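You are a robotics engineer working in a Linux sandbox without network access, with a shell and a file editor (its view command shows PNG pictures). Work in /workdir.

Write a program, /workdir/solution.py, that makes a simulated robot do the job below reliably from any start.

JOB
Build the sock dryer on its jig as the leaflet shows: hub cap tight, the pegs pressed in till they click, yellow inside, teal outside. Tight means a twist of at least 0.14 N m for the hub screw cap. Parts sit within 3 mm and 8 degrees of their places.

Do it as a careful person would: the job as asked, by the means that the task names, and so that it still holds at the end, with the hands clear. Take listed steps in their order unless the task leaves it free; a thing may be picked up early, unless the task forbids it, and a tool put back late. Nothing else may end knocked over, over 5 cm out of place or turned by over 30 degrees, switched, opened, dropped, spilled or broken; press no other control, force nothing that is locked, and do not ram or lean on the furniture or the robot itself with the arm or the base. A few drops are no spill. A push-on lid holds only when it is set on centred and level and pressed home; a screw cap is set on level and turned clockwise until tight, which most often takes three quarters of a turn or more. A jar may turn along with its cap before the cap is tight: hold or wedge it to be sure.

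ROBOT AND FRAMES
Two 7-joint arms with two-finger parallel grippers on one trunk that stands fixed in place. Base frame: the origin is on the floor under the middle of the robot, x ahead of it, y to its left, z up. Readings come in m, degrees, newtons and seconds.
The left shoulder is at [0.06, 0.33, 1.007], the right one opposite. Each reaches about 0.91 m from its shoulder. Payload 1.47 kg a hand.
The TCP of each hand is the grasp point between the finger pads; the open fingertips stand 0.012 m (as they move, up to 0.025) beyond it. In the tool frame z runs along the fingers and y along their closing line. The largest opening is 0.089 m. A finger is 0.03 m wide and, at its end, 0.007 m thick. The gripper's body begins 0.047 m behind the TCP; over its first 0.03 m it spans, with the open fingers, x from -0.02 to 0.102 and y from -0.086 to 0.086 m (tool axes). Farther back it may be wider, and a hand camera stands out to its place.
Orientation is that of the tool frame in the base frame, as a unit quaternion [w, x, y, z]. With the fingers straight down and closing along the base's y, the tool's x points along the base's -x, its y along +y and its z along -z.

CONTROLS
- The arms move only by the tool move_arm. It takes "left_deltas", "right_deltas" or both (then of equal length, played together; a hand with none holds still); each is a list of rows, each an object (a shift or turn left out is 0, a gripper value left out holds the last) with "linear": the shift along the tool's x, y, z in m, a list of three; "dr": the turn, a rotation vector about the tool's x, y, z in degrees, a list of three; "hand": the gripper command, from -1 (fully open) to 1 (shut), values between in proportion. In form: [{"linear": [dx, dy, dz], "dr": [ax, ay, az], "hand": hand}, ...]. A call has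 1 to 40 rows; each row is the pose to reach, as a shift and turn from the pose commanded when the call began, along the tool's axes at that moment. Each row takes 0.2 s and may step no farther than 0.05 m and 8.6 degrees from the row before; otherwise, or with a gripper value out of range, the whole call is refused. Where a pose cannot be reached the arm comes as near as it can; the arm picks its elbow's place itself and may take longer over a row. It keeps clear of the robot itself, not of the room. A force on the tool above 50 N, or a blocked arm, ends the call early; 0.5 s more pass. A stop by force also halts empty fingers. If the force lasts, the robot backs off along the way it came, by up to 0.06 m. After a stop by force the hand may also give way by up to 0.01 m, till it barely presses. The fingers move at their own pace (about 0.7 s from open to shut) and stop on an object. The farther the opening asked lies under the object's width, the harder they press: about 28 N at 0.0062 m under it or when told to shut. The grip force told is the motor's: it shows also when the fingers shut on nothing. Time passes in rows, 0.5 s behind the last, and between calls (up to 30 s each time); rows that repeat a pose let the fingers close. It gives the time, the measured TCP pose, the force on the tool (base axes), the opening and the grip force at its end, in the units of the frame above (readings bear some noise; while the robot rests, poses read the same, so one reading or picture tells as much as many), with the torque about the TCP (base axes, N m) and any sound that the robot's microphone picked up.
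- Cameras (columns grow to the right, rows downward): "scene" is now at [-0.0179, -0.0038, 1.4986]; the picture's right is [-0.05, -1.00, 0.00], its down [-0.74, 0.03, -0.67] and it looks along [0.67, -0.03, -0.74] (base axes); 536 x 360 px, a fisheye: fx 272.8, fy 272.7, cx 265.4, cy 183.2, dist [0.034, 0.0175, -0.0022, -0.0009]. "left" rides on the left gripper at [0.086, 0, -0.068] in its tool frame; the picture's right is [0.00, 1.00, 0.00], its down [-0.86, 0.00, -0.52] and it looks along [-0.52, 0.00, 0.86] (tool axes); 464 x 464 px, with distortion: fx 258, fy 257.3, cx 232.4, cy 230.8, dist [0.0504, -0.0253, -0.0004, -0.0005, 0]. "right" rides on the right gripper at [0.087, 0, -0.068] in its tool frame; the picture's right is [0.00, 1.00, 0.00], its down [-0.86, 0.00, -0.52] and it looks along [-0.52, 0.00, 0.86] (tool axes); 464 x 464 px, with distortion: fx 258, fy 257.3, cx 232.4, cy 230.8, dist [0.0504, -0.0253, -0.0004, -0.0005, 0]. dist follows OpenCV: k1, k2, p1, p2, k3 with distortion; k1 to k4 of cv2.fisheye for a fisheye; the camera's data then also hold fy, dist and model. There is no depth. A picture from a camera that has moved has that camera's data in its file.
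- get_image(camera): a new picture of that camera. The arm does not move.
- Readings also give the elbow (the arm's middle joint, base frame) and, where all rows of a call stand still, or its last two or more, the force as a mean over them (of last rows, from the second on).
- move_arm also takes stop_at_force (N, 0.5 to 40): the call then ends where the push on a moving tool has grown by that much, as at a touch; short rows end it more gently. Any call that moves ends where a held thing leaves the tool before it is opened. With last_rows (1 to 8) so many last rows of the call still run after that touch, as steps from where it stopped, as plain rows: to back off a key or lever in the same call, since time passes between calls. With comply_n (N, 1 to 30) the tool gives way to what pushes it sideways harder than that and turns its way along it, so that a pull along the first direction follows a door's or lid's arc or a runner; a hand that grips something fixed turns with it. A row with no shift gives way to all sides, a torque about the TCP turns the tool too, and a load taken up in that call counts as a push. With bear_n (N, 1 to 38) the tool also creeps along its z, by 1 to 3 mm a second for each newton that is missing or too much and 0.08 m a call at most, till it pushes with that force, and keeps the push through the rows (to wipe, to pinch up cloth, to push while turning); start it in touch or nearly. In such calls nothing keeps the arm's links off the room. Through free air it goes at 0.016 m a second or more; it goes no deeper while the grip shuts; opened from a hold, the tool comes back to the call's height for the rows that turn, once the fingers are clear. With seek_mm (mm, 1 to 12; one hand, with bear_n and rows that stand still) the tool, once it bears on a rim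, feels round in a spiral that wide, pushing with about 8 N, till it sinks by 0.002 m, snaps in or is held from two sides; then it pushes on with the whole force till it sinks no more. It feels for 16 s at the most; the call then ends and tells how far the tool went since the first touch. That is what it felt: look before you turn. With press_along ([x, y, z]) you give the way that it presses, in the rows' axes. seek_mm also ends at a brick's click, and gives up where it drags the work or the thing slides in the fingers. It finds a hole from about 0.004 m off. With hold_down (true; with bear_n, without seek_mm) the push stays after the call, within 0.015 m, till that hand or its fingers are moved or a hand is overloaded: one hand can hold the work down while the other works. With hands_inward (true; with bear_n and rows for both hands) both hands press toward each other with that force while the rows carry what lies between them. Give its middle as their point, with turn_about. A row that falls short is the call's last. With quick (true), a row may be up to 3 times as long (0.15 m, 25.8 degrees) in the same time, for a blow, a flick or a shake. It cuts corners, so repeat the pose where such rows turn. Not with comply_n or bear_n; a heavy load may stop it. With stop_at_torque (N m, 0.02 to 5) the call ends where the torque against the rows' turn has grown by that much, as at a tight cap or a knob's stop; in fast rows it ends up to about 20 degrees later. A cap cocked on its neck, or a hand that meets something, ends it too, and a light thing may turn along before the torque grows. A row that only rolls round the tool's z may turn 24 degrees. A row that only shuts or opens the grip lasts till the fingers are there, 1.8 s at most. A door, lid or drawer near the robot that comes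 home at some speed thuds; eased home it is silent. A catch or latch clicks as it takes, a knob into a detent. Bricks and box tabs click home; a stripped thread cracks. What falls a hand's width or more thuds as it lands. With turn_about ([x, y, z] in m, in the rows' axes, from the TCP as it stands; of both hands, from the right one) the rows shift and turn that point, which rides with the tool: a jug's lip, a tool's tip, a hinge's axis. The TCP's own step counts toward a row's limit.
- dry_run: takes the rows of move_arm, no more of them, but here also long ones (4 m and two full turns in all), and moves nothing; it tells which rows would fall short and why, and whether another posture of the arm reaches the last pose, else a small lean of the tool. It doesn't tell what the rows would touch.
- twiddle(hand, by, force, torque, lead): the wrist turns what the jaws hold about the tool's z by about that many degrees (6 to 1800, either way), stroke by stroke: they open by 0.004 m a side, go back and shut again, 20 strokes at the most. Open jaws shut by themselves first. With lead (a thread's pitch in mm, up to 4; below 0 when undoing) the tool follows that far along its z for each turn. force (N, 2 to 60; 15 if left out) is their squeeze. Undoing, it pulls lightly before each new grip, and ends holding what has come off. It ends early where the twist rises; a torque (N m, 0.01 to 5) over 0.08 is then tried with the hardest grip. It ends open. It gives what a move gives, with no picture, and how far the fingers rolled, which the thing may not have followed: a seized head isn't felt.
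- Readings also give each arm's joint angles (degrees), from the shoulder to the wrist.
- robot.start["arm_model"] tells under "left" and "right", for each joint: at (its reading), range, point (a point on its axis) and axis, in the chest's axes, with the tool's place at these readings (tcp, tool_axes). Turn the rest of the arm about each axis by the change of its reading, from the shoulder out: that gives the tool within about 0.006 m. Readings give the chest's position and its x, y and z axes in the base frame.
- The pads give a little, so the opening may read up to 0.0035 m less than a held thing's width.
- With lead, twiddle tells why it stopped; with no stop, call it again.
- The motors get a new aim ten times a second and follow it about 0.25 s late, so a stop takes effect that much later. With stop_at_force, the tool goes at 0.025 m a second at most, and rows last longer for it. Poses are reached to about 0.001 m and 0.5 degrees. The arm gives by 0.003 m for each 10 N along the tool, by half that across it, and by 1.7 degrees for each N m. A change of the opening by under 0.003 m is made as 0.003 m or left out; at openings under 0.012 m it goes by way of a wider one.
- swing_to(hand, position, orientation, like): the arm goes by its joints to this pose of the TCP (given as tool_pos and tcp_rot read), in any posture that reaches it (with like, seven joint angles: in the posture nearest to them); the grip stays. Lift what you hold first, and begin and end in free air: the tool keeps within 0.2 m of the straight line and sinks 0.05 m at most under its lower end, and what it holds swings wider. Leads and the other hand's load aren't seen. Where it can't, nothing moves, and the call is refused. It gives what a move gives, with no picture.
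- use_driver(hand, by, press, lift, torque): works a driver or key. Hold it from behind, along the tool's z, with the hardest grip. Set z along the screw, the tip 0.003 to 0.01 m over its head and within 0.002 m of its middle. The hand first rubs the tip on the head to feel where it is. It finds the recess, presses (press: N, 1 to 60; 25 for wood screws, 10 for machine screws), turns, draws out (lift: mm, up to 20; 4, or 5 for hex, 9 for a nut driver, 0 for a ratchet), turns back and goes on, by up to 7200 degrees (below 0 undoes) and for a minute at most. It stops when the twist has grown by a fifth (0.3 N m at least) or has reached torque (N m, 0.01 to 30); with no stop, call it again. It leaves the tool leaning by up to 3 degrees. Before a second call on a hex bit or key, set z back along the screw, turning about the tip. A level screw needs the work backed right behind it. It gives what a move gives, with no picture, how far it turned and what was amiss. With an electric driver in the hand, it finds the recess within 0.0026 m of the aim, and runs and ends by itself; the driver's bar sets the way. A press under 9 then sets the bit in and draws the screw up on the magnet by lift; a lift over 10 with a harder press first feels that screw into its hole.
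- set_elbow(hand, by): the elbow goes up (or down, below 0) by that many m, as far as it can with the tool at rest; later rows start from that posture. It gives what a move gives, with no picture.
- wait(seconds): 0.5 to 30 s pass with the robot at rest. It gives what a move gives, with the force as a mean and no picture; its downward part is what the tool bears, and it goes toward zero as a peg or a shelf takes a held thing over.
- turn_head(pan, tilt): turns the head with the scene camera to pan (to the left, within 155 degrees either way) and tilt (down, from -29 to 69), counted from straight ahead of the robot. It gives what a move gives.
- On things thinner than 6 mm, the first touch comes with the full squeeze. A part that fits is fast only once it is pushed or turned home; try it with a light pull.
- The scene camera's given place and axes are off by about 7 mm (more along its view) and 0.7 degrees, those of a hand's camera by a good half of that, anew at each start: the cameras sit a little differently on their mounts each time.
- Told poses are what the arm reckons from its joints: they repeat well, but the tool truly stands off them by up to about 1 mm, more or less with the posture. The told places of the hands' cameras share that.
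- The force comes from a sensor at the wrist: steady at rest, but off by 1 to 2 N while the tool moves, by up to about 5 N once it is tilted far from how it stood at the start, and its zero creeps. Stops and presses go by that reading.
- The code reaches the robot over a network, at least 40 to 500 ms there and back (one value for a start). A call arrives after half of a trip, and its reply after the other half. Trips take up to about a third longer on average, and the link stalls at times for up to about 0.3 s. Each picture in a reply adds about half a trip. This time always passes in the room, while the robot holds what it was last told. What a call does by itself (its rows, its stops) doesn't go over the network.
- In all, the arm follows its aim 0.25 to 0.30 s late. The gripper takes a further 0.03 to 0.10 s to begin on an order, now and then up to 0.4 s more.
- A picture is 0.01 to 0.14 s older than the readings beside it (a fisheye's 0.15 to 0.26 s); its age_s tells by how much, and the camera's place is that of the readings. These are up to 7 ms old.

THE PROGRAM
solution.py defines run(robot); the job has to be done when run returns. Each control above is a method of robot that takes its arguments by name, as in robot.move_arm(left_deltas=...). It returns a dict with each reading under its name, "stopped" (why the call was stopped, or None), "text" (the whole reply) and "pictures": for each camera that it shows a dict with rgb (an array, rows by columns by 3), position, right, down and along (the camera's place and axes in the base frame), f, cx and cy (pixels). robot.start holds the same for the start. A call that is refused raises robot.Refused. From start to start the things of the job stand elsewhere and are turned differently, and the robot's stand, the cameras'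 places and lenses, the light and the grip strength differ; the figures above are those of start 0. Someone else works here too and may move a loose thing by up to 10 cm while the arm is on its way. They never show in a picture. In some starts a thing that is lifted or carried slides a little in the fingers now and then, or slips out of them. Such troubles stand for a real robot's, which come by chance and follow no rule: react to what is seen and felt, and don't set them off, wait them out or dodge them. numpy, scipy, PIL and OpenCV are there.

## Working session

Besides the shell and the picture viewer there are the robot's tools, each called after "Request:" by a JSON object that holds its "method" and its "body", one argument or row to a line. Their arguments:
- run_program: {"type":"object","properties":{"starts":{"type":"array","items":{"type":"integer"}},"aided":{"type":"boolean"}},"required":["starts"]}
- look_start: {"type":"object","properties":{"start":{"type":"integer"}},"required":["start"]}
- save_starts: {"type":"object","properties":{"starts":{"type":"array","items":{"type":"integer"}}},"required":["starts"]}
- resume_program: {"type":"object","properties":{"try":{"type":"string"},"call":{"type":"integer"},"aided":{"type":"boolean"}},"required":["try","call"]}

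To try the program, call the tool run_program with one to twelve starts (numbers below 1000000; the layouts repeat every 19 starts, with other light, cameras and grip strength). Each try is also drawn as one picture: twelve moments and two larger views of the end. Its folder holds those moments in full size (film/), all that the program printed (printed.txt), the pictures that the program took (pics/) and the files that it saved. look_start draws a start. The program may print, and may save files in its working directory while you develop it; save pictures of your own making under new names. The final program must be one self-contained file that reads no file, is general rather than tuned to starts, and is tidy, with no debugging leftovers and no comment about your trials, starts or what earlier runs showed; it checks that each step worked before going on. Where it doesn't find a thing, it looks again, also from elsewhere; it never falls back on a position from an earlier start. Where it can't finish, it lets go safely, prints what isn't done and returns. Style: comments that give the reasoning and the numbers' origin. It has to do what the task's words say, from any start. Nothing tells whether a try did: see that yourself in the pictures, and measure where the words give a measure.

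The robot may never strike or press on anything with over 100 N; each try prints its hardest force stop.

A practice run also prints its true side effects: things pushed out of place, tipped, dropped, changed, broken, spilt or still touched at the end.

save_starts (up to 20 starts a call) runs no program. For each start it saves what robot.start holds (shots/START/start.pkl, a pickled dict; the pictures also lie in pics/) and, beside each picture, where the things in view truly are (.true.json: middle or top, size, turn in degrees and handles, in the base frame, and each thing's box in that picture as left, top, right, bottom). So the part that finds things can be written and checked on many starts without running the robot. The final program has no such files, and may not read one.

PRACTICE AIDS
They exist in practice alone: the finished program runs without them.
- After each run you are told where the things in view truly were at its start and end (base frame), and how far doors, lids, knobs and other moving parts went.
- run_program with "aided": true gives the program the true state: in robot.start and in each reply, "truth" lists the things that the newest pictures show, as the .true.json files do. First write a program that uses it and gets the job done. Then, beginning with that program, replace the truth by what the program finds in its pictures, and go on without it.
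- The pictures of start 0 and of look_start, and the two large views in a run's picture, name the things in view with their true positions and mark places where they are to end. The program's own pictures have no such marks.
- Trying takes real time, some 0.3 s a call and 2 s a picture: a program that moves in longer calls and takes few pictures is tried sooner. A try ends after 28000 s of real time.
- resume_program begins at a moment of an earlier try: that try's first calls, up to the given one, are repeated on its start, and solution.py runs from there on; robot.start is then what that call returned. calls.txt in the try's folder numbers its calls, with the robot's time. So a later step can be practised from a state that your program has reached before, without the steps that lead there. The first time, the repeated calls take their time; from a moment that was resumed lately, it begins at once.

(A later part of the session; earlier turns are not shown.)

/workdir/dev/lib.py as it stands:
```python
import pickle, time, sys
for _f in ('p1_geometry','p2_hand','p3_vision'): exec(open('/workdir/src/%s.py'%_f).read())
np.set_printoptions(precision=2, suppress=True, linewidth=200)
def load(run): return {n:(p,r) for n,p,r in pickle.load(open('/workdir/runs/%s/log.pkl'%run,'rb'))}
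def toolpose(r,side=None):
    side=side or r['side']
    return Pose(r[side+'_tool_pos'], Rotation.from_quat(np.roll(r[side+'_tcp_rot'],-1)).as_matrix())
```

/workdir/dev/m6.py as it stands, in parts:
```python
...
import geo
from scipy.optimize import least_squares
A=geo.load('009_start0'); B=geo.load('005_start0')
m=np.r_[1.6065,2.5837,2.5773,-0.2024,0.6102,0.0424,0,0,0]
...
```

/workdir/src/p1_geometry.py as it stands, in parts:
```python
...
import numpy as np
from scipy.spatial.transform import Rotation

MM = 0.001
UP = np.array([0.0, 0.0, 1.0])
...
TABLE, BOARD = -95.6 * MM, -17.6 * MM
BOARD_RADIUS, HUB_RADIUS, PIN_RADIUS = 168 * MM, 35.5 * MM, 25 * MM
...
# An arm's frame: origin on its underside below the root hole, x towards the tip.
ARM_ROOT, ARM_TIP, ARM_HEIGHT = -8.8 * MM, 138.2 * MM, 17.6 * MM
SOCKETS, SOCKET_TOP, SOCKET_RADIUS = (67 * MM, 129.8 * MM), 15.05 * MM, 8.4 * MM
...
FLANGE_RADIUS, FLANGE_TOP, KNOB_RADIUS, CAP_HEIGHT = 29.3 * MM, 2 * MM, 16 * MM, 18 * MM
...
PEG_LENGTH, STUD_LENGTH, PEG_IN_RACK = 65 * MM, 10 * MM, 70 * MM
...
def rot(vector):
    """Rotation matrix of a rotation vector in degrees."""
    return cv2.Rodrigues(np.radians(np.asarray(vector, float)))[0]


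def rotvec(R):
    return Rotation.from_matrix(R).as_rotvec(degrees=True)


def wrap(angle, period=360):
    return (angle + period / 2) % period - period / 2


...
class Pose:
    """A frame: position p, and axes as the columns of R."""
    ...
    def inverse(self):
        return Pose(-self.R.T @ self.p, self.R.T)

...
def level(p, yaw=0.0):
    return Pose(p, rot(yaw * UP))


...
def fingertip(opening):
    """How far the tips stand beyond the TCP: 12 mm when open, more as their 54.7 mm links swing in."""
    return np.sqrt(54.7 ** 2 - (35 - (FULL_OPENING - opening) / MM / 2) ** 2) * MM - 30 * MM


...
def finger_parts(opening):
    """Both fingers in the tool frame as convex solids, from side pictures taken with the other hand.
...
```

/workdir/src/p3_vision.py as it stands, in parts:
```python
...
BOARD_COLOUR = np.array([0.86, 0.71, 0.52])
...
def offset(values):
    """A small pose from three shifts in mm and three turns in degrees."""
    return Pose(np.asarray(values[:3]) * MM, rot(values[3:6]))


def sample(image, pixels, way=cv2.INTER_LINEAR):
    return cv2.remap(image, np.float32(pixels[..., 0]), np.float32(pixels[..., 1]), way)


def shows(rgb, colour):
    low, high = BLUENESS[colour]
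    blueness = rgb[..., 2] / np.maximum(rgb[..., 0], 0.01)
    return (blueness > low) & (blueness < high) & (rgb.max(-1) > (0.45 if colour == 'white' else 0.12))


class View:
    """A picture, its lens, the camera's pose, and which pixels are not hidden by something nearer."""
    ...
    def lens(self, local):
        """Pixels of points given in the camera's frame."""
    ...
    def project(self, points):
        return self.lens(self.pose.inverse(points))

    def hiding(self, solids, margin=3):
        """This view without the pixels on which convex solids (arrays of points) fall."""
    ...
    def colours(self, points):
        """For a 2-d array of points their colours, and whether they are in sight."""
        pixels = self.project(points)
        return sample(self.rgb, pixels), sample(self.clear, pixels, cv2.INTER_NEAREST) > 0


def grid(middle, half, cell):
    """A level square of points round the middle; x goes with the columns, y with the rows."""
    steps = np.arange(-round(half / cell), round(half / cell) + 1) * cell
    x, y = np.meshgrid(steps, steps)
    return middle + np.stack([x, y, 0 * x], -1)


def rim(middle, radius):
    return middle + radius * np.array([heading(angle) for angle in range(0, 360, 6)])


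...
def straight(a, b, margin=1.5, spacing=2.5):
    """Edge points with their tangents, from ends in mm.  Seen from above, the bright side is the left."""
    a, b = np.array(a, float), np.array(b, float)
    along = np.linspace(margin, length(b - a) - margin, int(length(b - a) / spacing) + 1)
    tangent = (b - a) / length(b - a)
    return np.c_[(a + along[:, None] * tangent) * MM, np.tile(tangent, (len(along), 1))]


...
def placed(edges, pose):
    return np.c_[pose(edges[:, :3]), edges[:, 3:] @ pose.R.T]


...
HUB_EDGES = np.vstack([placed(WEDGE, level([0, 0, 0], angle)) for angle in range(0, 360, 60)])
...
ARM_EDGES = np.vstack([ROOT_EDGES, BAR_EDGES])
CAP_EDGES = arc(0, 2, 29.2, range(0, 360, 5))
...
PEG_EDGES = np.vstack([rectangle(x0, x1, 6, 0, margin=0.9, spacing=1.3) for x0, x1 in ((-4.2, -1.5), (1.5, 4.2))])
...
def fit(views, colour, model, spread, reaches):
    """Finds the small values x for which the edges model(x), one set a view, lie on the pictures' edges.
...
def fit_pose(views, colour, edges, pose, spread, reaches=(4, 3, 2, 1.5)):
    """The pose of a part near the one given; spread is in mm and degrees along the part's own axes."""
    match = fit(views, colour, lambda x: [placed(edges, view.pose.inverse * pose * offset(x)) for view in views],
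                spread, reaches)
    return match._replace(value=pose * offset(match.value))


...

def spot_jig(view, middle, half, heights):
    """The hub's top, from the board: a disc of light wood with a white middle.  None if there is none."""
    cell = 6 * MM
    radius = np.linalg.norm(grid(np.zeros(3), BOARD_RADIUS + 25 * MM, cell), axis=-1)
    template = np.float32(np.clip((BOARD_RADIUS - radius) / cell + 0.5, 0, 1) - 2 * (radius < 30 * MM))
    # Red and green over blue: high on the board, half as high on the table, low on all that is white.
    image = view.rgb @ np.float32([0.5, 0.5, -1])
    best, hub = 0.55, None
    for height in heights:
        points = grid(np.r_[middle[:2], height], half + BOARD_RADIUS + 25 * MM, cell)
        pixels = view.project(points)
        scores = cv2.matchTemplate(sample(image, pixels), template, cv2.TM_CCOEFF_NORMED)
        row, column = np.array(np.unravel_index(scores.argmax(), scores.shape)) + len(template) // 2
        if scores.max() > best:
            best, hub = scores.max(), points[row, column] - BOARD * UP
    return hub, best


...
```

```bash
cd /workdir && python3 - <<'EOF'
s=open('src/p3_vision.py').read()
s=s[:s.index("def spot_jig")]
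s+='''def best_place(points, image, template):
    """The score of a template's best match in an image of the points, and the point under its middle."""
    scores = cv2.matchTemplate(np.ascontiguousarray(image), np.float32(template), cv2.TM_CCOEFF_NORMED)
    row, column = np.array(np.unravel_index(scores.argmax(), scores.shape)) + len(template) // 2
    return scores.max(), points[row, column]


def spot_jig(view, middle, half, heights):
    """The hub's top, from the board: a disc of light wood with a white middle.  None if there is none."""
    cell, reach = 6 * MM, BOARD_RADIUS + 25 * MM
    radius = np.linalg.norm(grid(np.zeros(3), reach, cell), axis=-1)
    template = np.clip((BOARD_RADIUS - radius) / cell + 0.5, 0, 1) - 2 * (radius < 30 * MM)
    # Red and green over blue: high on the board, half as high on the table, low on all that is white.
    image = view.rgb @ np.float32([0.5, 0.5, -1])
    # Where the picture ends, a chequer stands in for it, which matches nothing.
    guesses = []
    for height in heights:
        points = grid(np.r_[middle[:2], height], half + reach, cell)
        chequer = np.float32(np.indices(points.shape[:2]).sum(0) % 2 * 2 * image.mean())
        plan = np.where(view.colours(points)[1], sample(image, view.project(points)), chequer)
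        guesses.append(best_place(points, plan, template))
    score, board = max(guesses, key=lambda guess: guess[0])
    return board - BOARD * UP if score > 0.62 else None


def fit_hub(view, middle):
    """The hub's pose near a middle known to 20 mm, with its x along one of the slots."""
    points = grid(middle, 60 * MM, 1 * MM)
    blue = view.colours(points)[0][..., 2]
    x, y, _ = np.moveaxis(grid(np.zeros(3), 38 * MM, 1 * MM), -1, 0)
    radius, angle = np.hypot(x, y), np.degrees(np.arctan2(y, x))
    guesses = []
    for yaw in range(0, 60, 4):
        wedges = (radius * np.abs(np.sin(np.radians(wrap(angle - yaw, 60)))) > 6.6 * MM) & (radius < HUB_RADIUS)
        guesses.append((*best_place(points, blue, wedges), yaw))
    _, middle, yaw = max(guesses, key=lambda guess: guess[0])
    return fit_pose([view], 'white', HUB_EDGES, level(middle, yaw), (3, 3, 15, 0, 0, 3))


def calibrate(views, hubs):
    """The camera's error on its mount and the hub's true pose, from the hub as each view has it.

    The robot's data put that error at about 4 mm and 0.4 degrees."""
    spread = np.array([4, 4, 4, 0.5, 0.5, 0.5, 9, 9, 15, 0, 0, 3])
    first = hubs[0]
    hubs = [level(hub.p, first.yaw + wrap(hub.yaw - first.yaw, 60)) for hub in hubs]

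    def model(x):
        return [placed(HUB_EDGES, (view.told * offset(x[:6])).inverse * first * offset(x[6:])) for view in views]

    def misses(shares):
        pixels = [view.lens(edges[:, :3]) - view.project(hub(HUB_EDGES[:, :3]))
                  for view, edges, hub in zip(views, model(shares * spread), hubs)]
        return np.r_[np.ravel(pixels), shares]

    rough = least_squares(misses, np.zeros(12)).x * spread
    match = fit(views, 'white', lambda x: model(rough + x), spread, (3, 2, 1.5))
    x = rough + match.value
    return match._replace(value=(offset(x[:6]), first * offset(x[6:])))


def presence(view, points, colour):
    """1 where the points show the colour, -1 where they show another, 0 where they are out of sight."""
    rgb, seen = view.colours(points)
    return np.float32(seen * (2 * shows(rgb, colour) - 1))


def peaks(scores, least, apart):
    """Rows and columns of the highest scores, at least so many cells apart."""
    scores = scores.copy()
    while scores.max() > least:
        row, column = np.unravel_index(scores.argmax(), scores.shape)
        cv2.circle(scores, (int(column), int(row)), apart, float(scores.min()), -1)
        yield row, column


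def spot_arms(view, middle, half):
    """Matches of the arms that lie face up on the level of the middle, at most half a side from it."""
    cell = 2 * MM
    points = grid(middle + 14 * MM * UP, half, cell)
    white = presence(view, points, 'white')
    x, y, _ = np.moveaxis(grid(np.zeros(3), 80 * MM, cell), -1, 0)
    yaws, scores = np.arange(0, 180, 4), []
    for yaw in yaws:  # a white stripe with something else on both sides, beyond where its flanks may show
        along, aside = np.abs(np.stack([x, y, 0 * x], -1) @ rot(yaw * UP)[:, :2]).transpose(2, 0, 1)
        stripe = (aside < 4 * MM) & (along < 72 * MM)
        sides = (aside > 13 * MM) & (aside < 17 * MM) & (along < 72 * MM)
        scores.append(cv2.filter2D(white, -1, np.float32(stripe / stripe.sum() - sides / sides.sum()) / 2))
    scores = np.array(scores)
    found = []
    for row, column in peaks(scores.max(0), 0.4, 6):
        centre, yaw = np.r_[points[row, column, :2], middle[2]], yaws[scores[:, row, column].argmax()]
        if not any(np.all(np.abs(match.value.inverse(centre)[:2] - [ARM_MIDDLE, 0]) < [0.12, 0.012])
                   for match in found):
            match = orient_arm(view, centre, yaw)
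            if match.score > 0.6 and match.seen > 0.4:
                found.append(match)
    return found


def orient_arm(view, centre, yaw):
    """Fits an arm to a white stripe: its three dark holes tell which way it lies, and where along it."""
    shifts = np.arange(-45, 46) * MM
    ring = np.array([[0, 0, 0], [0, 4.6, 0], [0, -4.6, 0], [5.5, 0, 0], [-5.5, 0, 0]]) * MM
    holes = np.array([[0, 0, ARM_HEIGHT], [SOCKETS[0], 0, SOCKET_TOP], [SOCKETS[1], 0, SOCKET_TOP]])
    matches = []
    for pose in (level(centre, yaw), level(centre, yaw + 180)):
        pose = pose * Pose([-ARM_MIDDLE, 0, 0])
        rgb, seen = view.colours(pose((holes[:, None] + ring).reshape(-1, 3) + shifts[:, None, None] * [1, 0, 0]))
        blue, seen = rgb[..., 2].reshape(-1, 3, 5), seen.reshape(-1, 3, 5).all(2)
        depth = seen * np.maximum(blue[..., 1:].min(2) - blue[..., 0], 0)
        pose = pose * Pose([shifts[depth.sum(1).argmax()], 0, 0])
        matches.append(fit_arm(view, pose))
    return max(matches, key=lambda match: match.score * match.seen)


def fit_arm(view, pose):
    return fit_pose([view], 'white', ARM_EDGES, pose, (4, 5, 0.7, 0, 0, 3), (5, 3, 2, 1.5))


def spot_caps(view, middle, half):
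    """Matches of the cap, if it stands on the level of the middle."""
    points = grid(middle + FLANGE_TOP * UP, half, 2 * MM)
    radius = np.linalg.norm(grid(np.zeros(3), 40 * MM, 2 * MM), axis=-1)
    disc, around = radius < 27 * MM, (radius > 33 * MM) & (radius < 40 * MM)
    scores = cv2.filter2D(presence(view, points, 'teal'), -1, np.float32(disc / disc.sum() - around / around.sum()) / 2)
    matches = [fit_cap(view, level(np.r_[points[place][:2], middle[2]])) for place in peaks(scores, 0.5, 25)]
    return [match for match in matches if match.score > 0.6 and match.seen > 0.4]


def fit_cap(view, pose):
    return fit_pose([view], 'teal', CAP_EDGES, pose, (5, 5, 0.7, 0, 0, 0), (6, 4, 2, 1.5))


def spot_pegs(view, middle, half, colour):
    """Matches of the pegs that stand upright with their tops on the level of the middle.

    Where one stands, a whole upright line shows its colour, and no longer than the peg is."""
    points = grid(middle, half, 1.5 * MM)
    line = np.min([presence(view, points - depth * MM * UP, colour) for depth in (1, 12, 24, 36, 48)], 0)
    scores = cv2.GaussianBlur(np.maximum(line, 0), (0, 0), 2)
    wide = cv2.blur(np.maximum(line, 0), (21, 21))  # the cap is wider than any peg
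    matches = [orient_peg(view, points[place], colour) for place in peaks(scores * (wide < 0.5), 0.4, 12)]
    return [match for match in matches if match.score > 0.5 and match.seen > 0.6]


def orient_peg(view, top, colour):
    matches = [fit_pose([view], colour, PEG_EDGES, level(top, yaw), (3, 3, 0.7, 0, 0, 15), (3, 2, 1.5, 1.2))
               for yaw in range(0, 180, 30)]
    return max(matches, key=lambda match: match.score)
'''
open('src/p3_vision.py','w').write(s)
g=open('src/p1_geometry.py').read()
g=g.replace("from scipy.spatial","from scipy.optimize import least_squares\nfrom scipy.spatial")
g=g.replace("ARM_ROOT, ARM_TIP, ARM_HEIGHT = -8.8 * MM, 138.2 * MM, 17.6 * MM","ARM_ROOT, ARM_MIDDLE, ARM_TIP, ARM_HEIGHT = -8.8 * MM, 64.7 * MM, 138.2 * MM, 17.6 * MM")
open('src/p1_geometry.py','w').write(g)
EOF
cat >> dev/lib.py <<'EOF'
def calib(A, side):
    v=View(A[side+'hub0'][0]); h=spot_jig(v,np.array([.71,.03,.82]),0.06,0.82+BOARD+np.arange(-0.06,0.061,0.005))
    m=fit_hub(v,h); vs=[View(A[side+'hub%d'%i][0]) for i in (0,1,2,5,6)]
    c=calibrate(vs,[fit_hub(v,m.value.p).value for v in vs])
    rgb,seen=v.colours(rim(c.value[1].p+BOARD*UP,0.1)[None]); white=255*np.median(rgb[seen],0)/BOARD_COLOUR
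    return c.value[0],c.value[1],white,c.score
def view_of(pr,mount,white):
    p,r=pr; T=toolpose(r)
    return View(p,mount,white).hiding([T(q[:,:3]) for q in finger_parts(r[r['side']+'_opening'])])
def draw(v,sets,sc=2,mask=True):
    im=np.uint8(np.clip(v.rgb[...,::-1]*220,0,255)); 
    if mask: im[v.clear==0,0]=160
    im=cv2.resize(im,None,fx=sc,fy=sc,interpolation=cv2.INTER_CUBIC)
    for pts in sets:
        for u in v.project(pts): cv2.circle(im,tuple(np.int32(np.round(((u+0.5)*sc-0.5)*16))),10,(0,0,255),-1,cv2.LINE_AA,4)
    return im[::-1,::-1]
def tile(ims,w):
    ims=list(ims)
    while len(ims)%w: ims.append(ims[0]*0)
    cv2.imwrite('/tmp/v.png',np.vstack([np.hstack(ims[i:i+w]) for i in range(0,len(ims),w)]))
EOF
cat > dev/t2.py <<'EOF'
exec(open('/workdir/dev/lib.py').read())
for s in (5,9,11,14,16):
    st=pickle.load(open('/workdir/shots/%d/start.pkl'%s,'rb'))
    print(s,spot_jig(View(st['pictures']['scene']), np.array([0.4,0,0]), 0.9, np.arange(0.66,0.96,0.015)))
ims=[]
for s in (21,24,28,33,36):
    A=load('012_start%d'%s)
    for side in 'lr':
        mount,hub,white,sc=calib(A,side); print(s,side,hub.p*1000,'%.2f'%hub.yaw,mount.p*1000,rotvec(mount.R),white,'%.2f'%sc)
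        table=hub.p+TABLE*UP
        for n in ('hub0','ring50','ring90','ring135'):
            v=view_of(A[side+n],mount,white); w=v.hiding([rim(hub.p+BOARD*UP,BOARD_RADIUS)]); t=time.time()
            arms=spot_arms(w,table,0.5); t1=time.time(); caps=spot_caps(w,table,0.5)
            pegs={c:spot_pegs(v,table+PEG_IN_RACK*UP,0.45,c) for c in ('yellow','teal')}
            print('   ',n,'%.1f %.1fs'%(t1-t,time.time()-t1),' '.join('(%.0f %.0f %.0f|%.2f %.2f)'%(*(m.value([ARM_MIDDLE,0,0])[:2]*1000),m.value.yaw,m.score,m.seen) for m in sorted(arms,key=lambda m:m.value.p[0])),
              ' '.join('cap(%.0f %.0f|%.2f)'%(*(m.value.p[:2]*1000),m.score) for m in caps),
              ' '.join('%s%d'%(c[0],len(pegs[c])) for c in pegs if pegs[c]))
            if n=='ring90' and side=='r': print('       ',' '.join('(%.0f %.0f %.0f|%.2f)'%(*(m.value.p[:2]*1000),wrap(m.value.yaw,180),m.score) for c in pegs for m in pegs[c]))
            if s==28 and n!='ring135': ims.append(draw(w,[m.value(ARM_EDGES[:,:3]) for m in arms]+[m.value(CAP_EDGES[:,:3]) for m in caps]+[m.value(PEG_EDGES[:,:3]) for c in pegs for m in pegs[c]],1.35))
tile(ims,3)
EOF
python3 dev/t2.py
```

```text
5 None
9 [0.69 0.04 0.87]
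11 None
14 [0.7  0.02 0.84]
16 [0.71 0.04 0.83]
21 l [710.38  29.02 825.12] 30.44 [-0.14 -0.82 -3.24] [-0.02 -0.04 -0.52] [225.26 211.2  193.49] 0.96
    hub0 1.9 0.5s (719 260 79|1.00 0.48) (769 261 85|0.60 0.65) (869 314 53|0.96 0.64) cap(856 -180|1.00) 
    ring50 1.7 0.4s (721 260 79|0.99 1.00) (776 323 85|1.00 0.73) (871 313 53|1.00 1.00)  
    ring90 0.9 0.4s (506 309 88|1.00 1.00) (604 307 93|1.00 1.00) (652 321 101|0.98 1.00) (721 261 79|1.00 1.00) (777 325 85|1.00 1.00) (871 315 53|1.00 1.00)  
    ring135 1.1 0.4s (471 303 91|0.61 0.78) (505 310 88|0.99 1.00) (603 309 93|1.00 1.00) (651 323 101|1.00 1.00) (720 263 79|0.96 1.00) (775 326 85|1.00 1.00)  
21 r [711.1   31.02 823.58] 29.94 [-1.   -0.24 -0.65] [-0.25  0.57 -0.13] [223.98 223.82 211.26] 0.98
    hub0 1.6 0.4s (605 309 93|0.95 0.78) (654 323 101|0.97 0.95) (722 261 79|1.00 0.56) (778 325 85|0.99 1.00) (872 314 52|1.00 1.00) cap(857 -180|1.00) 
    ring50 1.0 0.5s  cap(856 -179|1.00) 
    ring90 0.8 0.6s  cap(856 -179|1.00) y3 t4
        (608 -270 1|0.83) (608 -228 -1|0.83) (608 -311 -1|0.81) (714 -270 -1|1.00) (714 -228 -1|1.00) (768 -270 -0|1.00) (768 -228 0|1.00)
    ring135 1.1 0.7s   y6 t6
24 l [710.55  30.18 824.05] 31.76 [ 1.25 -1.96  4.97] [-0.65 -0.09 -1.94] [228.43 215.34 195.09] 0.91
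    hub0 1.3 0.4s (549 292 -101|0.66 0.55) (770 338 96|1.00 0.57) (865 254 118|0.99 1.00)  
    ring50 1.3 0.4s (668 324 94|1.00 1.00) (724 347 98|1.00 0.76) (778 335 96|1.00 0.72) (873 251 118|0.99 1.00)  
    ring90 0.7 0.4s (556 289 80|1.00 1.00) (616 301 94|1.00 1.00) (669 329 94|1.00 1.00) (725 352 98|1.00 1.00) (779 340 96|0.99 1.00) (874 256 118|1.00 1.00)  
    ring135 1.1 0.4s (469 305 92|0.66 0.79) (553 295 80|1.00 1.00) (612 307 94|0.99 1.00) (666 334 94|1.00 1.00) (722 357 98|1.00 1.00)  
24 r [710.06  30.33 824.68] 29.77 [ 0.32 -0.02  3.03] [-0.18  0.41  0.11] [268.29 242.89 224.19] 0.98
    hub0 1.2 0.4s (557 294 78|0.98 0.68) (617 305 92|0.96 0.79) (671 330 92|0.99 0.99) (727 351 96|0.98 1.00) (781 338 94|0.98 1.00) (874 250 116|0.99 1.00) cap(857 -134|1.00) 
    ring50 0.6 0.5s  cap(857 -133|1.00) t1
    ring90 0.7 0.6s  cap(858 -134|1.00) y4 t4
        (607 -228 0|0.83) (607 -269 0|0.77) (606 -310 -1|0.87) (666 -268 -0|0.71) (712 -269 0|1.00) (712 -228 -0|0.92) (766 -270 0|0.96) (766 -228 -0|1.00)
    ring135 0.9 0.6s   y6 t5
28 l [710.41  29.42 825.99] 30.04 [ 3.05 -3.46 -1.62] [ 0.07 -0.14  0.13] [227.54 220.49 202.75] 0.96
    hub0 1.2 0.4s (569 224 94|1.00 0.58) (728 358 91|0.98 0.46) (771 353 89|0.97 0.45) (847 322 116|0.67 0.61) cap(833 -183|1.00) 
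    ring50 1.3 0.4s (675 247 87|0.99 0.80) (729 358 91|0.99 0.70) (771 358 -91|0.78 0.55) (848 323 116|0.96 0.82) (1211 390 13|0.63 0.47)  
    ring90 0.9 0.4s (569 225 94|1.00 0.58) (611 316 92|1.00 1.00) (675 246 87|0.97 1.00) (729 358 91|0.99 1.00) (772 354 88|1.00 1.00) (848 323 116|1.00 1.00)  
    ring135 0.8 0.4s (472 385 -90|0.61 0.76) (472 2 -90|0.64 0.77) (569 224 94|0.98 1.00) (610 315 92|1.00 1.00) (674 246 87|0.95 0.94) (728 358 91|1.00 1.00) (771 353 88|0.99 0.95)  
28 r [710.73  29.54 825.95] 30.06 [-1.62  2.77 -1.29] [-0.09  0.41  0.05] [257.44 239.85 220.04] 0.97
    hub0 1.5 0.5s (569 224 94|0.99 0.72) (611 316 92|0.96 0.76) (675 246 87|1.00 0.55) (729 358 91|0.97 1.00) (772 354 88|0.98 1.00) (848 323 116|0.98 1.00) cap(834 -184|1.00) 
    ring50 0.9 0.5s  cap(832 -183|1.00) 
    ring90 0.9 0.7s  cap(833 -183|1.00) y5 t4
        (607 -270 1|0.67) (608 -311 -1|0.73) (607 -229 -1|0.71) (661 -270 0|0.81) (661 -229 1|0.85) (713 -270 -1|0.90) (713 -228 0|0.90) (767 -270 0|0.98) (767 -228 1|0.96)
    ring135 0.9 0.6s   y6 t5
33 l [709.35  29.89 826.35] 30.51 [-2.02 -2.08  3.95] [ 0.08  0.75 -0.2 ] [258.29 246.9  243.11] 0.95
    hub0 1.1 0.4s (544 198 97|1.00 0.71) (711 326 -89|0.78 0.49) (780 333 -93|0.95 0.47) (851 290 85|0.99 0.69) cap(838 -187|1.00) 
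    ring50 1.1 0.4s (667 278 89|1.00 1.00) (713 321 91|1.00 0.94) (778 265 86|0.99 1.00) (854 289 84|0.99 1.00)  
    ring90 0.8 0.4s (546 198 97|1.00 0.55) (593 364 100|1.00 0.80) (668 280 89|0.99 1.00) (713 323 91|1.00 1.00) (779 267 87|1.00 1.00) (854 291 85|1.00 1.00)  
    ring135 1.0 0.4s (470 297 91|0.61 0.79) (545 200 97|0.99 1.00) (591 366 100|1.00 1.00) (666 281 90|1.00 1.00) (712 324 91|1.00 1.00)  
33 r [710.01  28.33 824.16] 30.43 [ 0.31 -0.5   0.47] [-0.41  0.33 -0.34] [255.32 247.22 246.61] 0.97
    hub0 1.3 0.4s (537 263 -83|0.80 0.65) (592 361 100|0.94 0.45) (667 277 89|1.00 0.68) (712 321 91|0.98 1.00) (778 264 87|1.00 0.61) (853 288 85|0.97 1.00) cap(839 -189|1.00) 
    ring50 1.1 0.5s (1206 -143 10|0.62 0.46) cap(836 -189|1.00) 
    ring90 0.7 0.7s  cap(836 -188|1.00) y5 t4
        (606 -272 2|0.90) (607 -314 -1|0.87) (606 -231 0|0.81) (663 -314 -57|0.54) (660 -231 2|0.81) (712 -230 -1|0.96) (712 -271 1|0.94) (766 -271 -0|0.96) (766 -230 1|0.96)
    ring135 0.9 0.6s   y6 t5
36 l [710.76  29.33 825.96] 29.87 [ 4.56  0.36 -1.49] [0.19 0.27 0.19] [286.5  220.35 181.67] 0.99
    hub0 1.7 0.5s (788 240 90|0.68 0.58) (878 301 67|0.97 0.65) cap(840 -218|1.00) 
    ring50 0.9 0.4s (666 291 97|0.84 0.96) (722 338 82|0.97 0.78) (787 303 90|0.98 0.94) (877 301 67|0.99 1.00)  
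    ring90 0.8 0.4s (526 333 94|0.99 1.00) (588 326 94|1.00 1.00) (666 291 97|0.98 1.00) (721 338 82|1.00 1.00) (786 303 90|1.00 1.00) (876 300 67|1.00 1.00)  
    ring135 0.9 0.4s (472 328 90|0.62 0.71) (526 333 94|0.97 1.00) (588 326 94|1.00 1.00) (666 290 97|0.98 1.00) (722 337 82|0.99 1.00) (787 302 90|0.99 0.73)  
36 r [711.28  29.41 825.19] 30.40 [ 6.15 -2.26  9.08] [-0.11  0.07 -0.47] [237.49 231.81 216.09] 0.97
    hub0 1.2 0.4s (587 324 95|0.96 0.51) (664 289 97|0.97 0.74) (720 338 82|0.97 1.00) (785 303 91|0.98 0.91) (875 302 67|0.96 1.00) cap(842 -217|1.00) 
    ring50 1.0 0.5s  cap(840 -218|1.00) t1
    ring90 0.8 0.6s  cap(840 -216|1.00) y4 t4
        (608 -231 0|0.73) (608 -313 1|0.90) (608 -271 0|0.88) (662 -230 1|0.92) (714 -270 1|1.00) (768 -270 0|0.94) (713 -229 -0|0.96) (767 -229 1|0.90)
    ring135 0.9 0.6s   y6 t5
```

View /tmp/v.png

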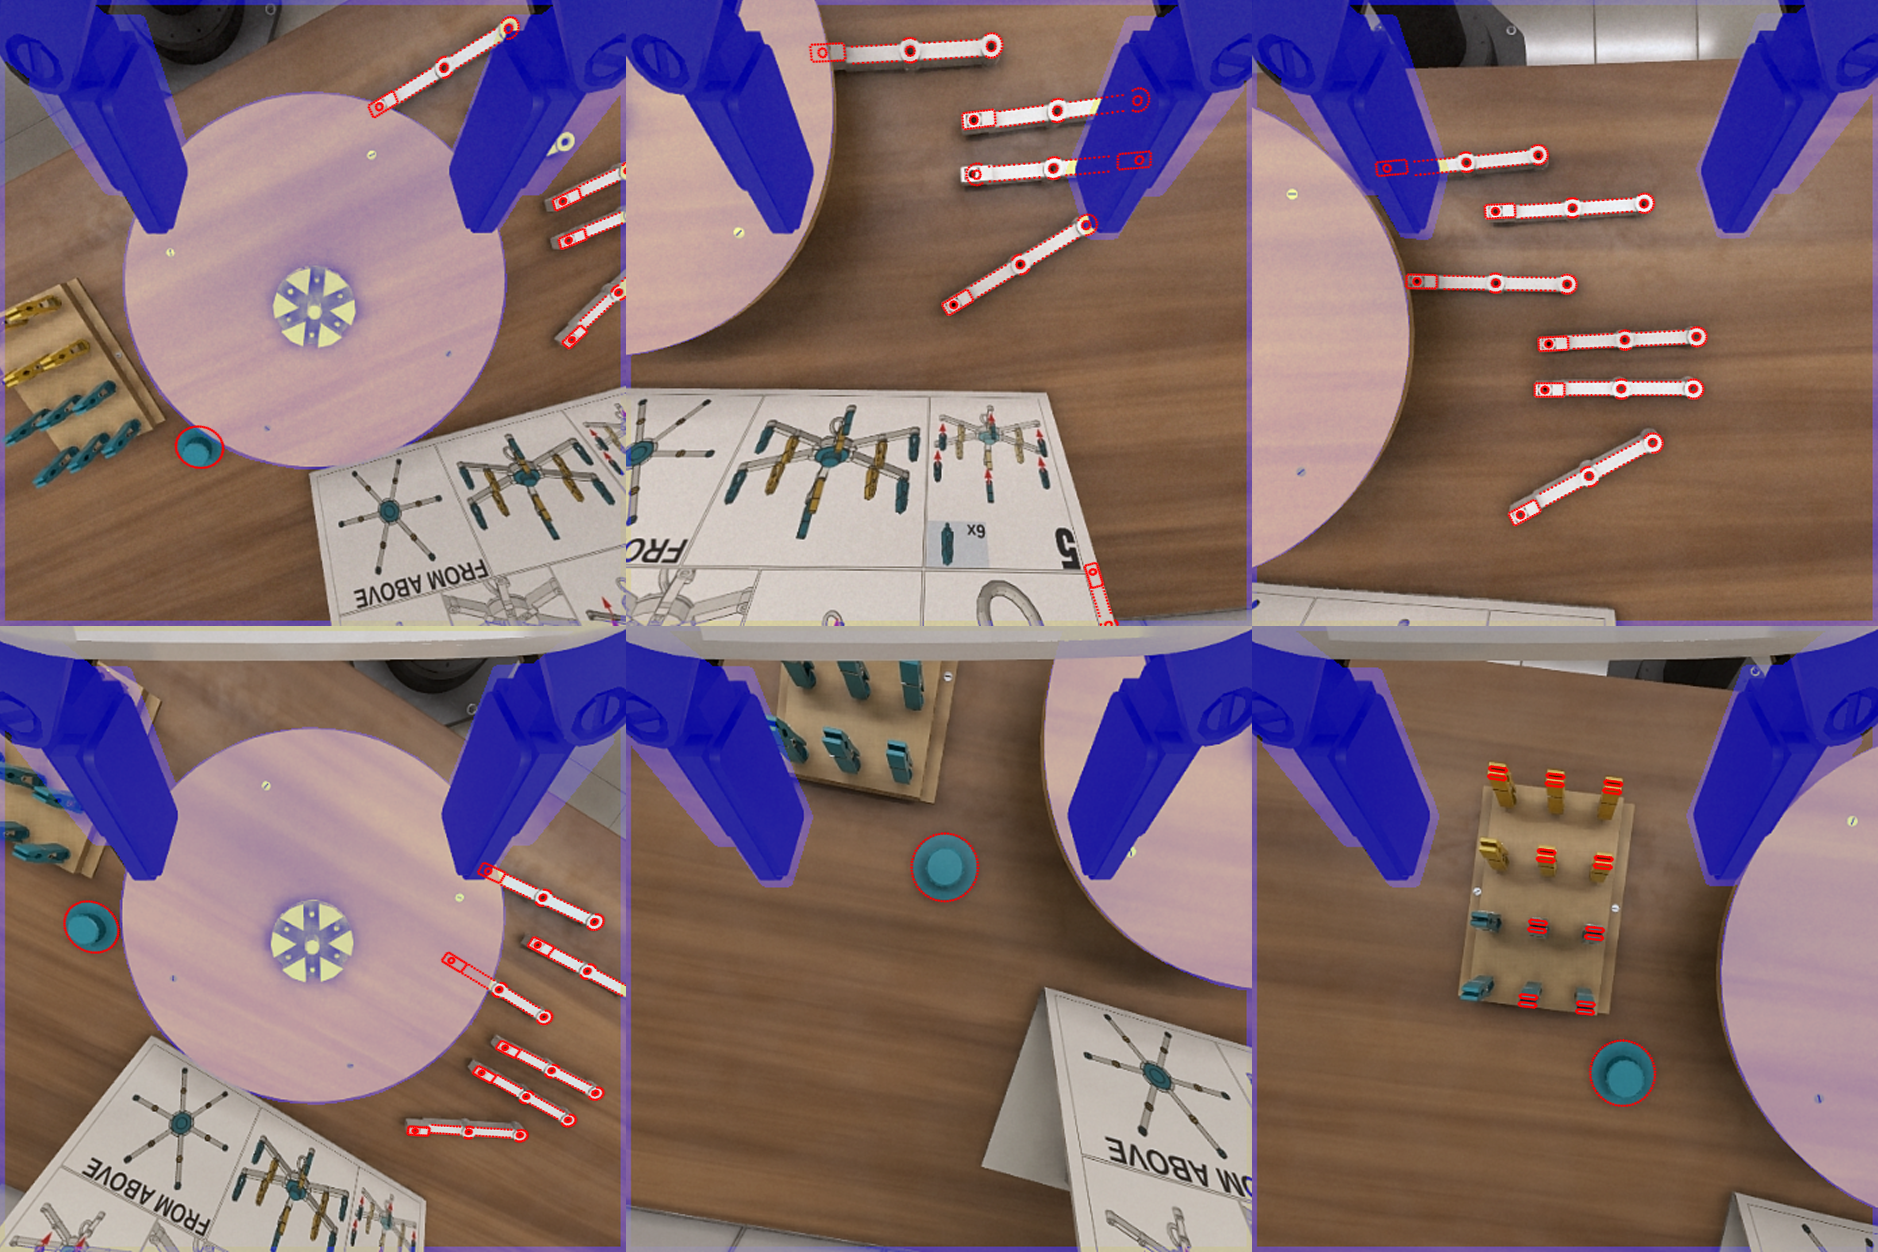

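```bash
cd /workdir && cat > dev/t3.py <<'EOF'
exec(open('/workdir/dev/lib.py').read())
ims=[]
for s,side in ((28,'l'),(36,'l'),(24,'r')):
    A=load('012_start%d'%s); mount,hub,white,sc=calib(A,side)
    p,r=A[side+'hub1']; v=View(p,mount,white); T=toolpose(r); w=r[r['side']+'_opening']; tip=fingertip(w)/MM; i=w/2/MM
    v.rgb=np.float32(v.rgb**0.6)
    pts=np.vstack([straight(a,b,0,1.5)[:,:3] for a,b in (((15,i,tip),(15,i+7,tip)),((15,i,tip),(-15,i,tip)),((-15,i,tip),(-15,i,tip-40)),((15,i+7,tip),(15,i+7,tip-15)),((15,i,tip),(15,i,tip-40)))])
    im=draw(v,[T(pts),T(pts*[1,-1,1])],6,False)
    ims.append(np.hstack([im[60*6:195*6,40*6:150*6],im[60*6:195*6,310*6:420*6]]))
    print(w,(T.inverse*v.told).p, rotvec((T.inverse*v.told).R))
tile(ims[:2],1)
EOF
python3 dev/t3.py
```

```text
0.0888 [ 0.09 -0.   -0.07] [-24.34 -24.37  87.52]
0.0887 [ 0.09  0.   -0.07] [-24.38 -24.34  87.57]
0.0888 [ 0.09 -0.   -0.07] [-24.48 -24.38  87.5 ]
```

View /tmp/v.png

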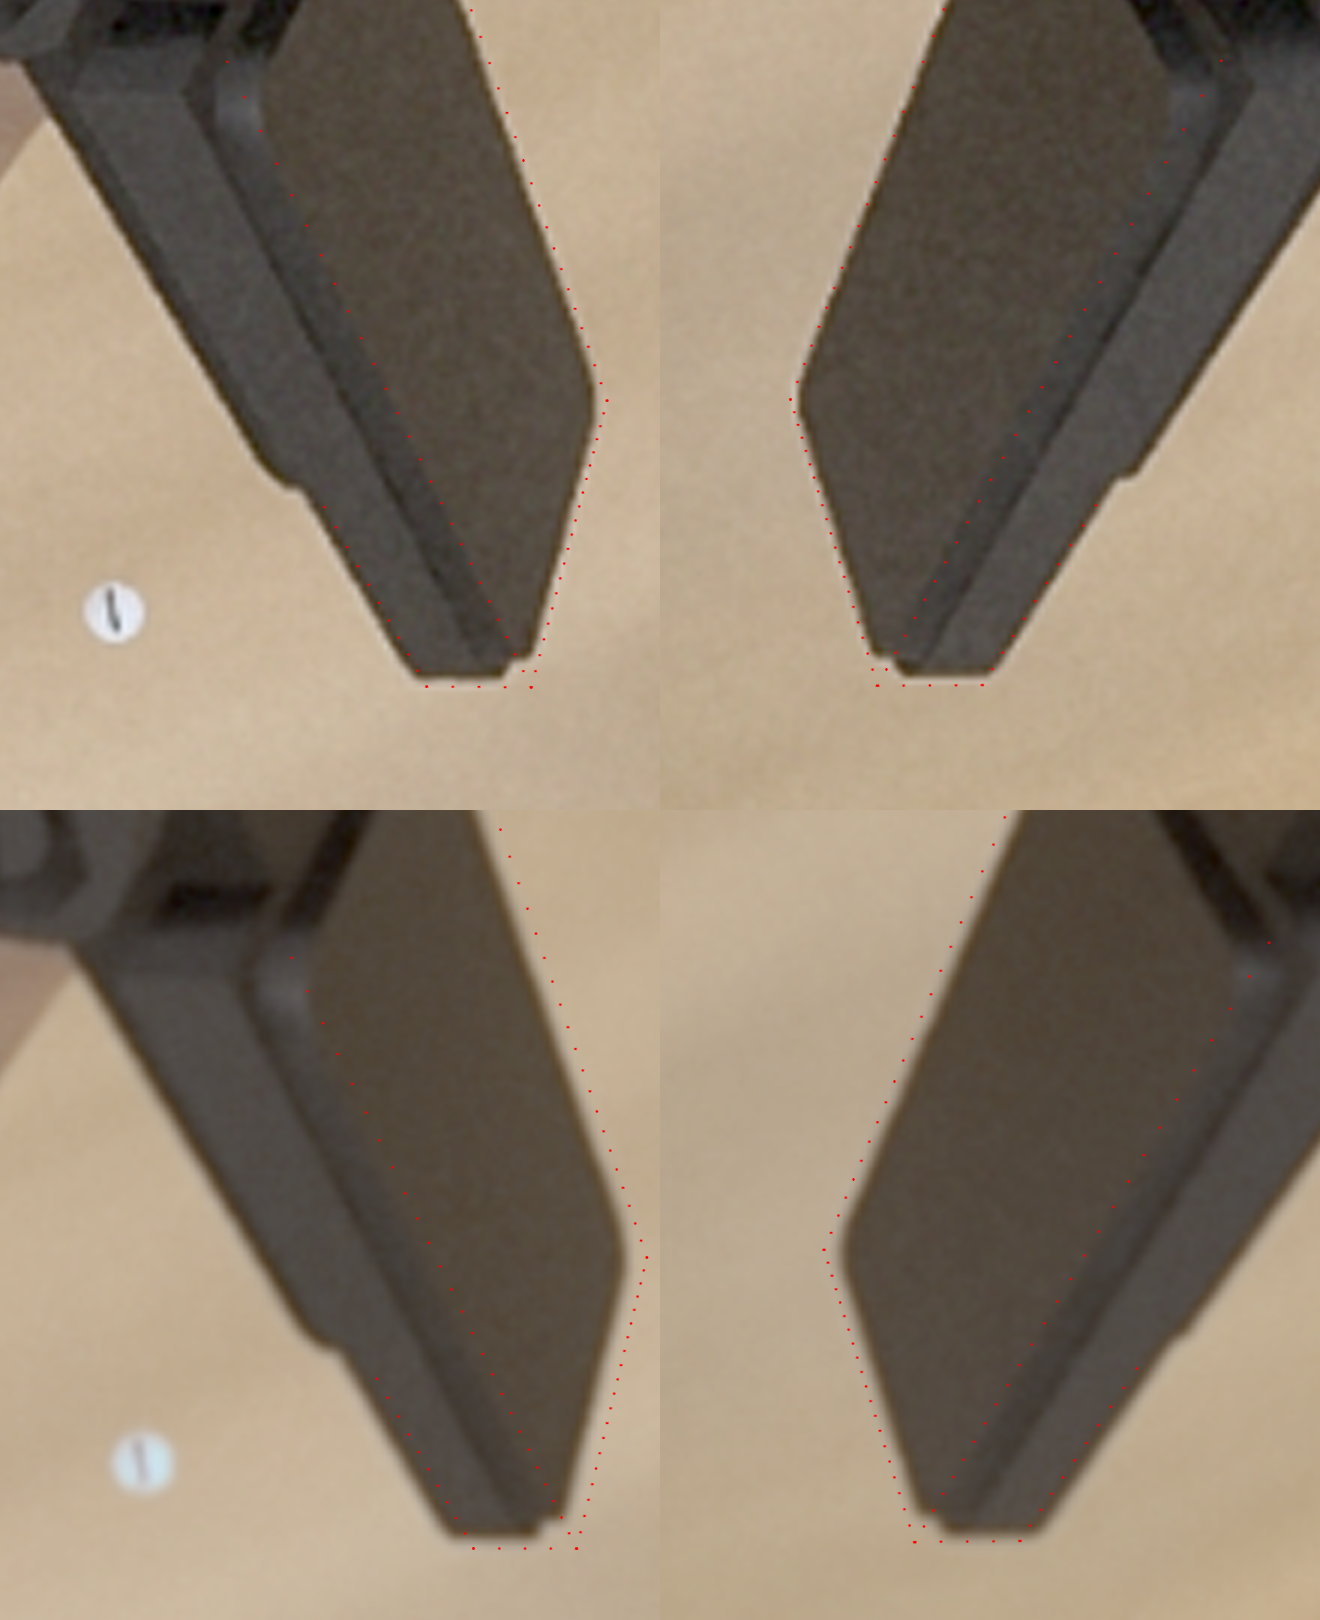

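```bash
cd /workdir && cat > dev/t4.py <<'EOF'
exec(open('/workdir/dev/lib.py').read())
def fedges(g):
    tip=12.0; i=44.35
    # bright side to the left as seen from the camera
    E=np.vstack([straight((15,i+2.5,tip+g[0]),(15,i+6.5,tip+g[0]),0,0.7)[::1], straight((-13,i,tip+g[1]),(12,i,tip+g[1]),0,2.5),
       straight((-15+g[2],i,tip-32),(-15+g[2],i,tip-3),0,2.5), straight((15,i+7+g[3],tip-2),(15,i+7+g[3],tip-12),0,1.2), straight((15,i+8.5+g[4],tip-18),(15,i+8.5+g[4],tip-30),0,1.5)])
    return np.vstack([E,E*[1,-1,1,-1,1,-1]])
G=[]
data=[]
for s in (21,24,28,33,36):
    A=load('012_start%d'%s)
    for side in 'lr':
        mount,hub,white,sc=calib(A,side)
        vs=[View(A[side+'hub%d'%i][0],white=white) for i in (0,1,2,5,6)]
        cams=[toolpose(A[side+'hub%d'%i][1]).inverse*v.told for i,v in zip((0,1,2,5,6),vs)]
        cam=level([0,0,0]); cam=Pose(np.mean([c.p for c in cams],0),Rotation.from_matrix([c.R for c in cams]).mean().as_matrix())
        data.append((s,side,vs,cam,mount,hub))
def go(g0,gs,sign):
    G=[]
    for s,side,vs,cam,mount,hub in data:
        m0=np.r_[mount.p/MM,rotvec(mount.R)[:2],0]
        def model(x):
            M=offset(m0+x[:6]); F=placed(fedges(g0+x[12:17])*[1,1,1,sign,sign,sign],(cam*M).inverse)
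            return [placed(HUB_EDGES,(v.told*M).inverse*hub*offset(x[6:12])) for v in vs]+[F]*3
        m=fit(vs+vs[1:4],'white',model,np.r_[4,4,4,.5,.5,.5,9,9,9,0,0,3,np.full(5,gs)],(6,5,4,3,2,1.5,1.5))
        x=m.value; h=hub*offset(x[6:12]); G.append(g0+x[12:17])
        print(s,side,h.p*1000,'%.2f'%h.yaw,m0+x[:6],'d',x[:3],G[-1],'%.2f'%m.score)
    print(np.mean(G,0),np.std(G,0)); return np.mean(G,0)
print(data[0][3].p*1000,data[1][3].p*1000)
for sign in (1,-1):
    g=go(np.array([-.5,-.5,.5,.3,0]),2,sign)
EOF
python3 dev/t4.py
```

```text
[ 86.74  -0.07 -67.41] [ 86.56  -0.06 -67.03]
21 l [710.42  29.09 825.2 ] 29.95 [-0.53 -0.76 -3.29  0.01  0.04 -0.02] d [-0.4   0.06 -0.05] [-0.45 -0.63  0.77  0.85  0.54] 0.97
21 r [711.11  31.   823.65] 30.18 [-0.76 -0.18 -0.78 -0.23  0.51 -0.37] d [ 0.24  0.05 -0.13] [0.62 0.34 0.79 0.89 0.44] 0.98
24 l [710.53  30.19 824.23] 30.14 [ 1.08 -1.84  4.8  -0.62 -0.04 -0.3 ] d [-0.17  0.12 -0.17] [0.51 0.14 0.85 0.97 0.41] 0.93
24 r [710.12  30.23 824.69] 30.10 [ 0.76 -0.04  2.98 -0.18  0.32 -0.26] d [ 0.43 -0.02 -0.05] [-0.72 -0.97  0.71  0.87  0.23] 0.95
28 l [710.43  29.49 825.98] 29.78 [ 2.63 -3.49 -1.59  0.06 -0.05  0.4 ] d [-0.41 -0.02  0.03] [-0.5  -1.12  0.84  0.85  0.42] 0.93
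28 r [710.67  29.59 825.85] 29.83 [-2.05  2.69 -1.17 -0.12  0.5   0.3 ] d [-0.43 -0.08  0.12] [-0.83 -1.85  1.07  1.21  0.42] 0.93
33 l [709.37  29.93 826.38] 30.08 [-2.1  -2.09  3.92  0.08  0.76  0.24] d [-0.08 -0.01 -0.03] [-2.08 -2.04  0.51  0.64  0.1 ] 0.96
33 r [709.99  28.39 824.16] 29.95 [ 0.03 -0.5   0.49 -0.4   0.39  0.15] d [-0.27  0.    0.02] [-1.66 -1.12  0.01  0.32 -0.21] 0.97
36 l [710.8   29.4  825.96] 29.92 [ 4.17  0.39 -1.5   0.2   0.36  0.15] d [-0.38  0.03 -0.01] [-0.51 -1.49  1.5   1.36  0.47] 0.97
36 r [711.26  29.42 825.24] 29.42 [ 6.15 -2.14  9.06 -0.11  0.07  0.51] d [ 0.    0.11 -0.03] [0.63 0.24 1.18 1.14 0.93] 0.91
[-0.5  -0.85  0.82  0.91  0.37] [0.87 0.81 0.38 0.28 0.28]
21 l [710.4   29.07 825.2 ] 29.88 [-0.41 -0.77 -3.32  0.    0.02  0.05] d [-0.27  0.06 -0.08] [ 0.87  0.83 -1.05 -0.14 -0.39] 0.97
21 r [711.1   31.01 823.62] 30.26 [-0.9  -0.2  -0.71 -0.24  0.54 -0.45] d [ 0.09  0.03 -0.06] [-1.04 -1.6  -1.06 -0.21 -0.55] 0.91
24 l [710.53  30.19 824.14] 30.11 [ 1.13 -1.89  4.92 -0.64 -0.05 -0.27] d [-0.12  0.07 -0.06] [-0.91 -1.73  3.27 -0.2  -0.58] 0.89
24 r [710.08  30.32 824.67] 30.36 [ 0.36 -0.03  3.05 -0.18  0.4  -0.49] d [ 0.04 -0.01  0.02] [-2.62 -3.25  3.26 -0.34 -0.8 ] 0.87
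28 l [710.43  29.49 826.01] 29.82 [ 2.69 -3.46 -1.62  0.07 -0.06  0.36] d [-0.36  0.01 -0.  ] [ 0.22  0.41 -1.05 -0.06 -0.54] 0.96
28 r [710.71  29.56 825.97] 29.65 [-1.7   2.77 -1.32 -0.09  0.41  0.45] d [-0.08 -0.   -0.03] [ 0.56  0.26 -0.48  0.28 -0.28] 0.92
33 l [709.35  29.9  826.37] 30.06 [-2.   -2.1   3.93  0.08  0.74  0.26] d [ 0.02 -0.01 -0.02] [-1.05 -0.65  2.76 -0.36 -0.78] 0.86
33 r [709.99  28.34 824.16] 29.83 [ 0.23 -0.49  0.49 -0.4   0.35  0.25] d [-0.07  0.01  0.01] [-0.33 -3.26  2.64 -0.87 -1.23] 0.84
36 l [710.75  29.33 825.92] 29.47 [ 4.53  0.38 -1.44  0.19  0.28  0.59] d [-0.03  0.01  0.05] [-3.06 -4.51  4.73 -0.3  -0.35] 0.83
36 r [711.27  29.41 825.2 ] 29.36 [ 6.15 -2.17  9.09 -0.12  0.07  0.57] d [0.01 0.09 0.01] [-0.66 -1.36  3.35  0.01 -0.11] 0.82
[-0.8  -1.49  1.64 -0.22 -0.56] [1.2  1.68 2.15 0.28 0.3 ]
```

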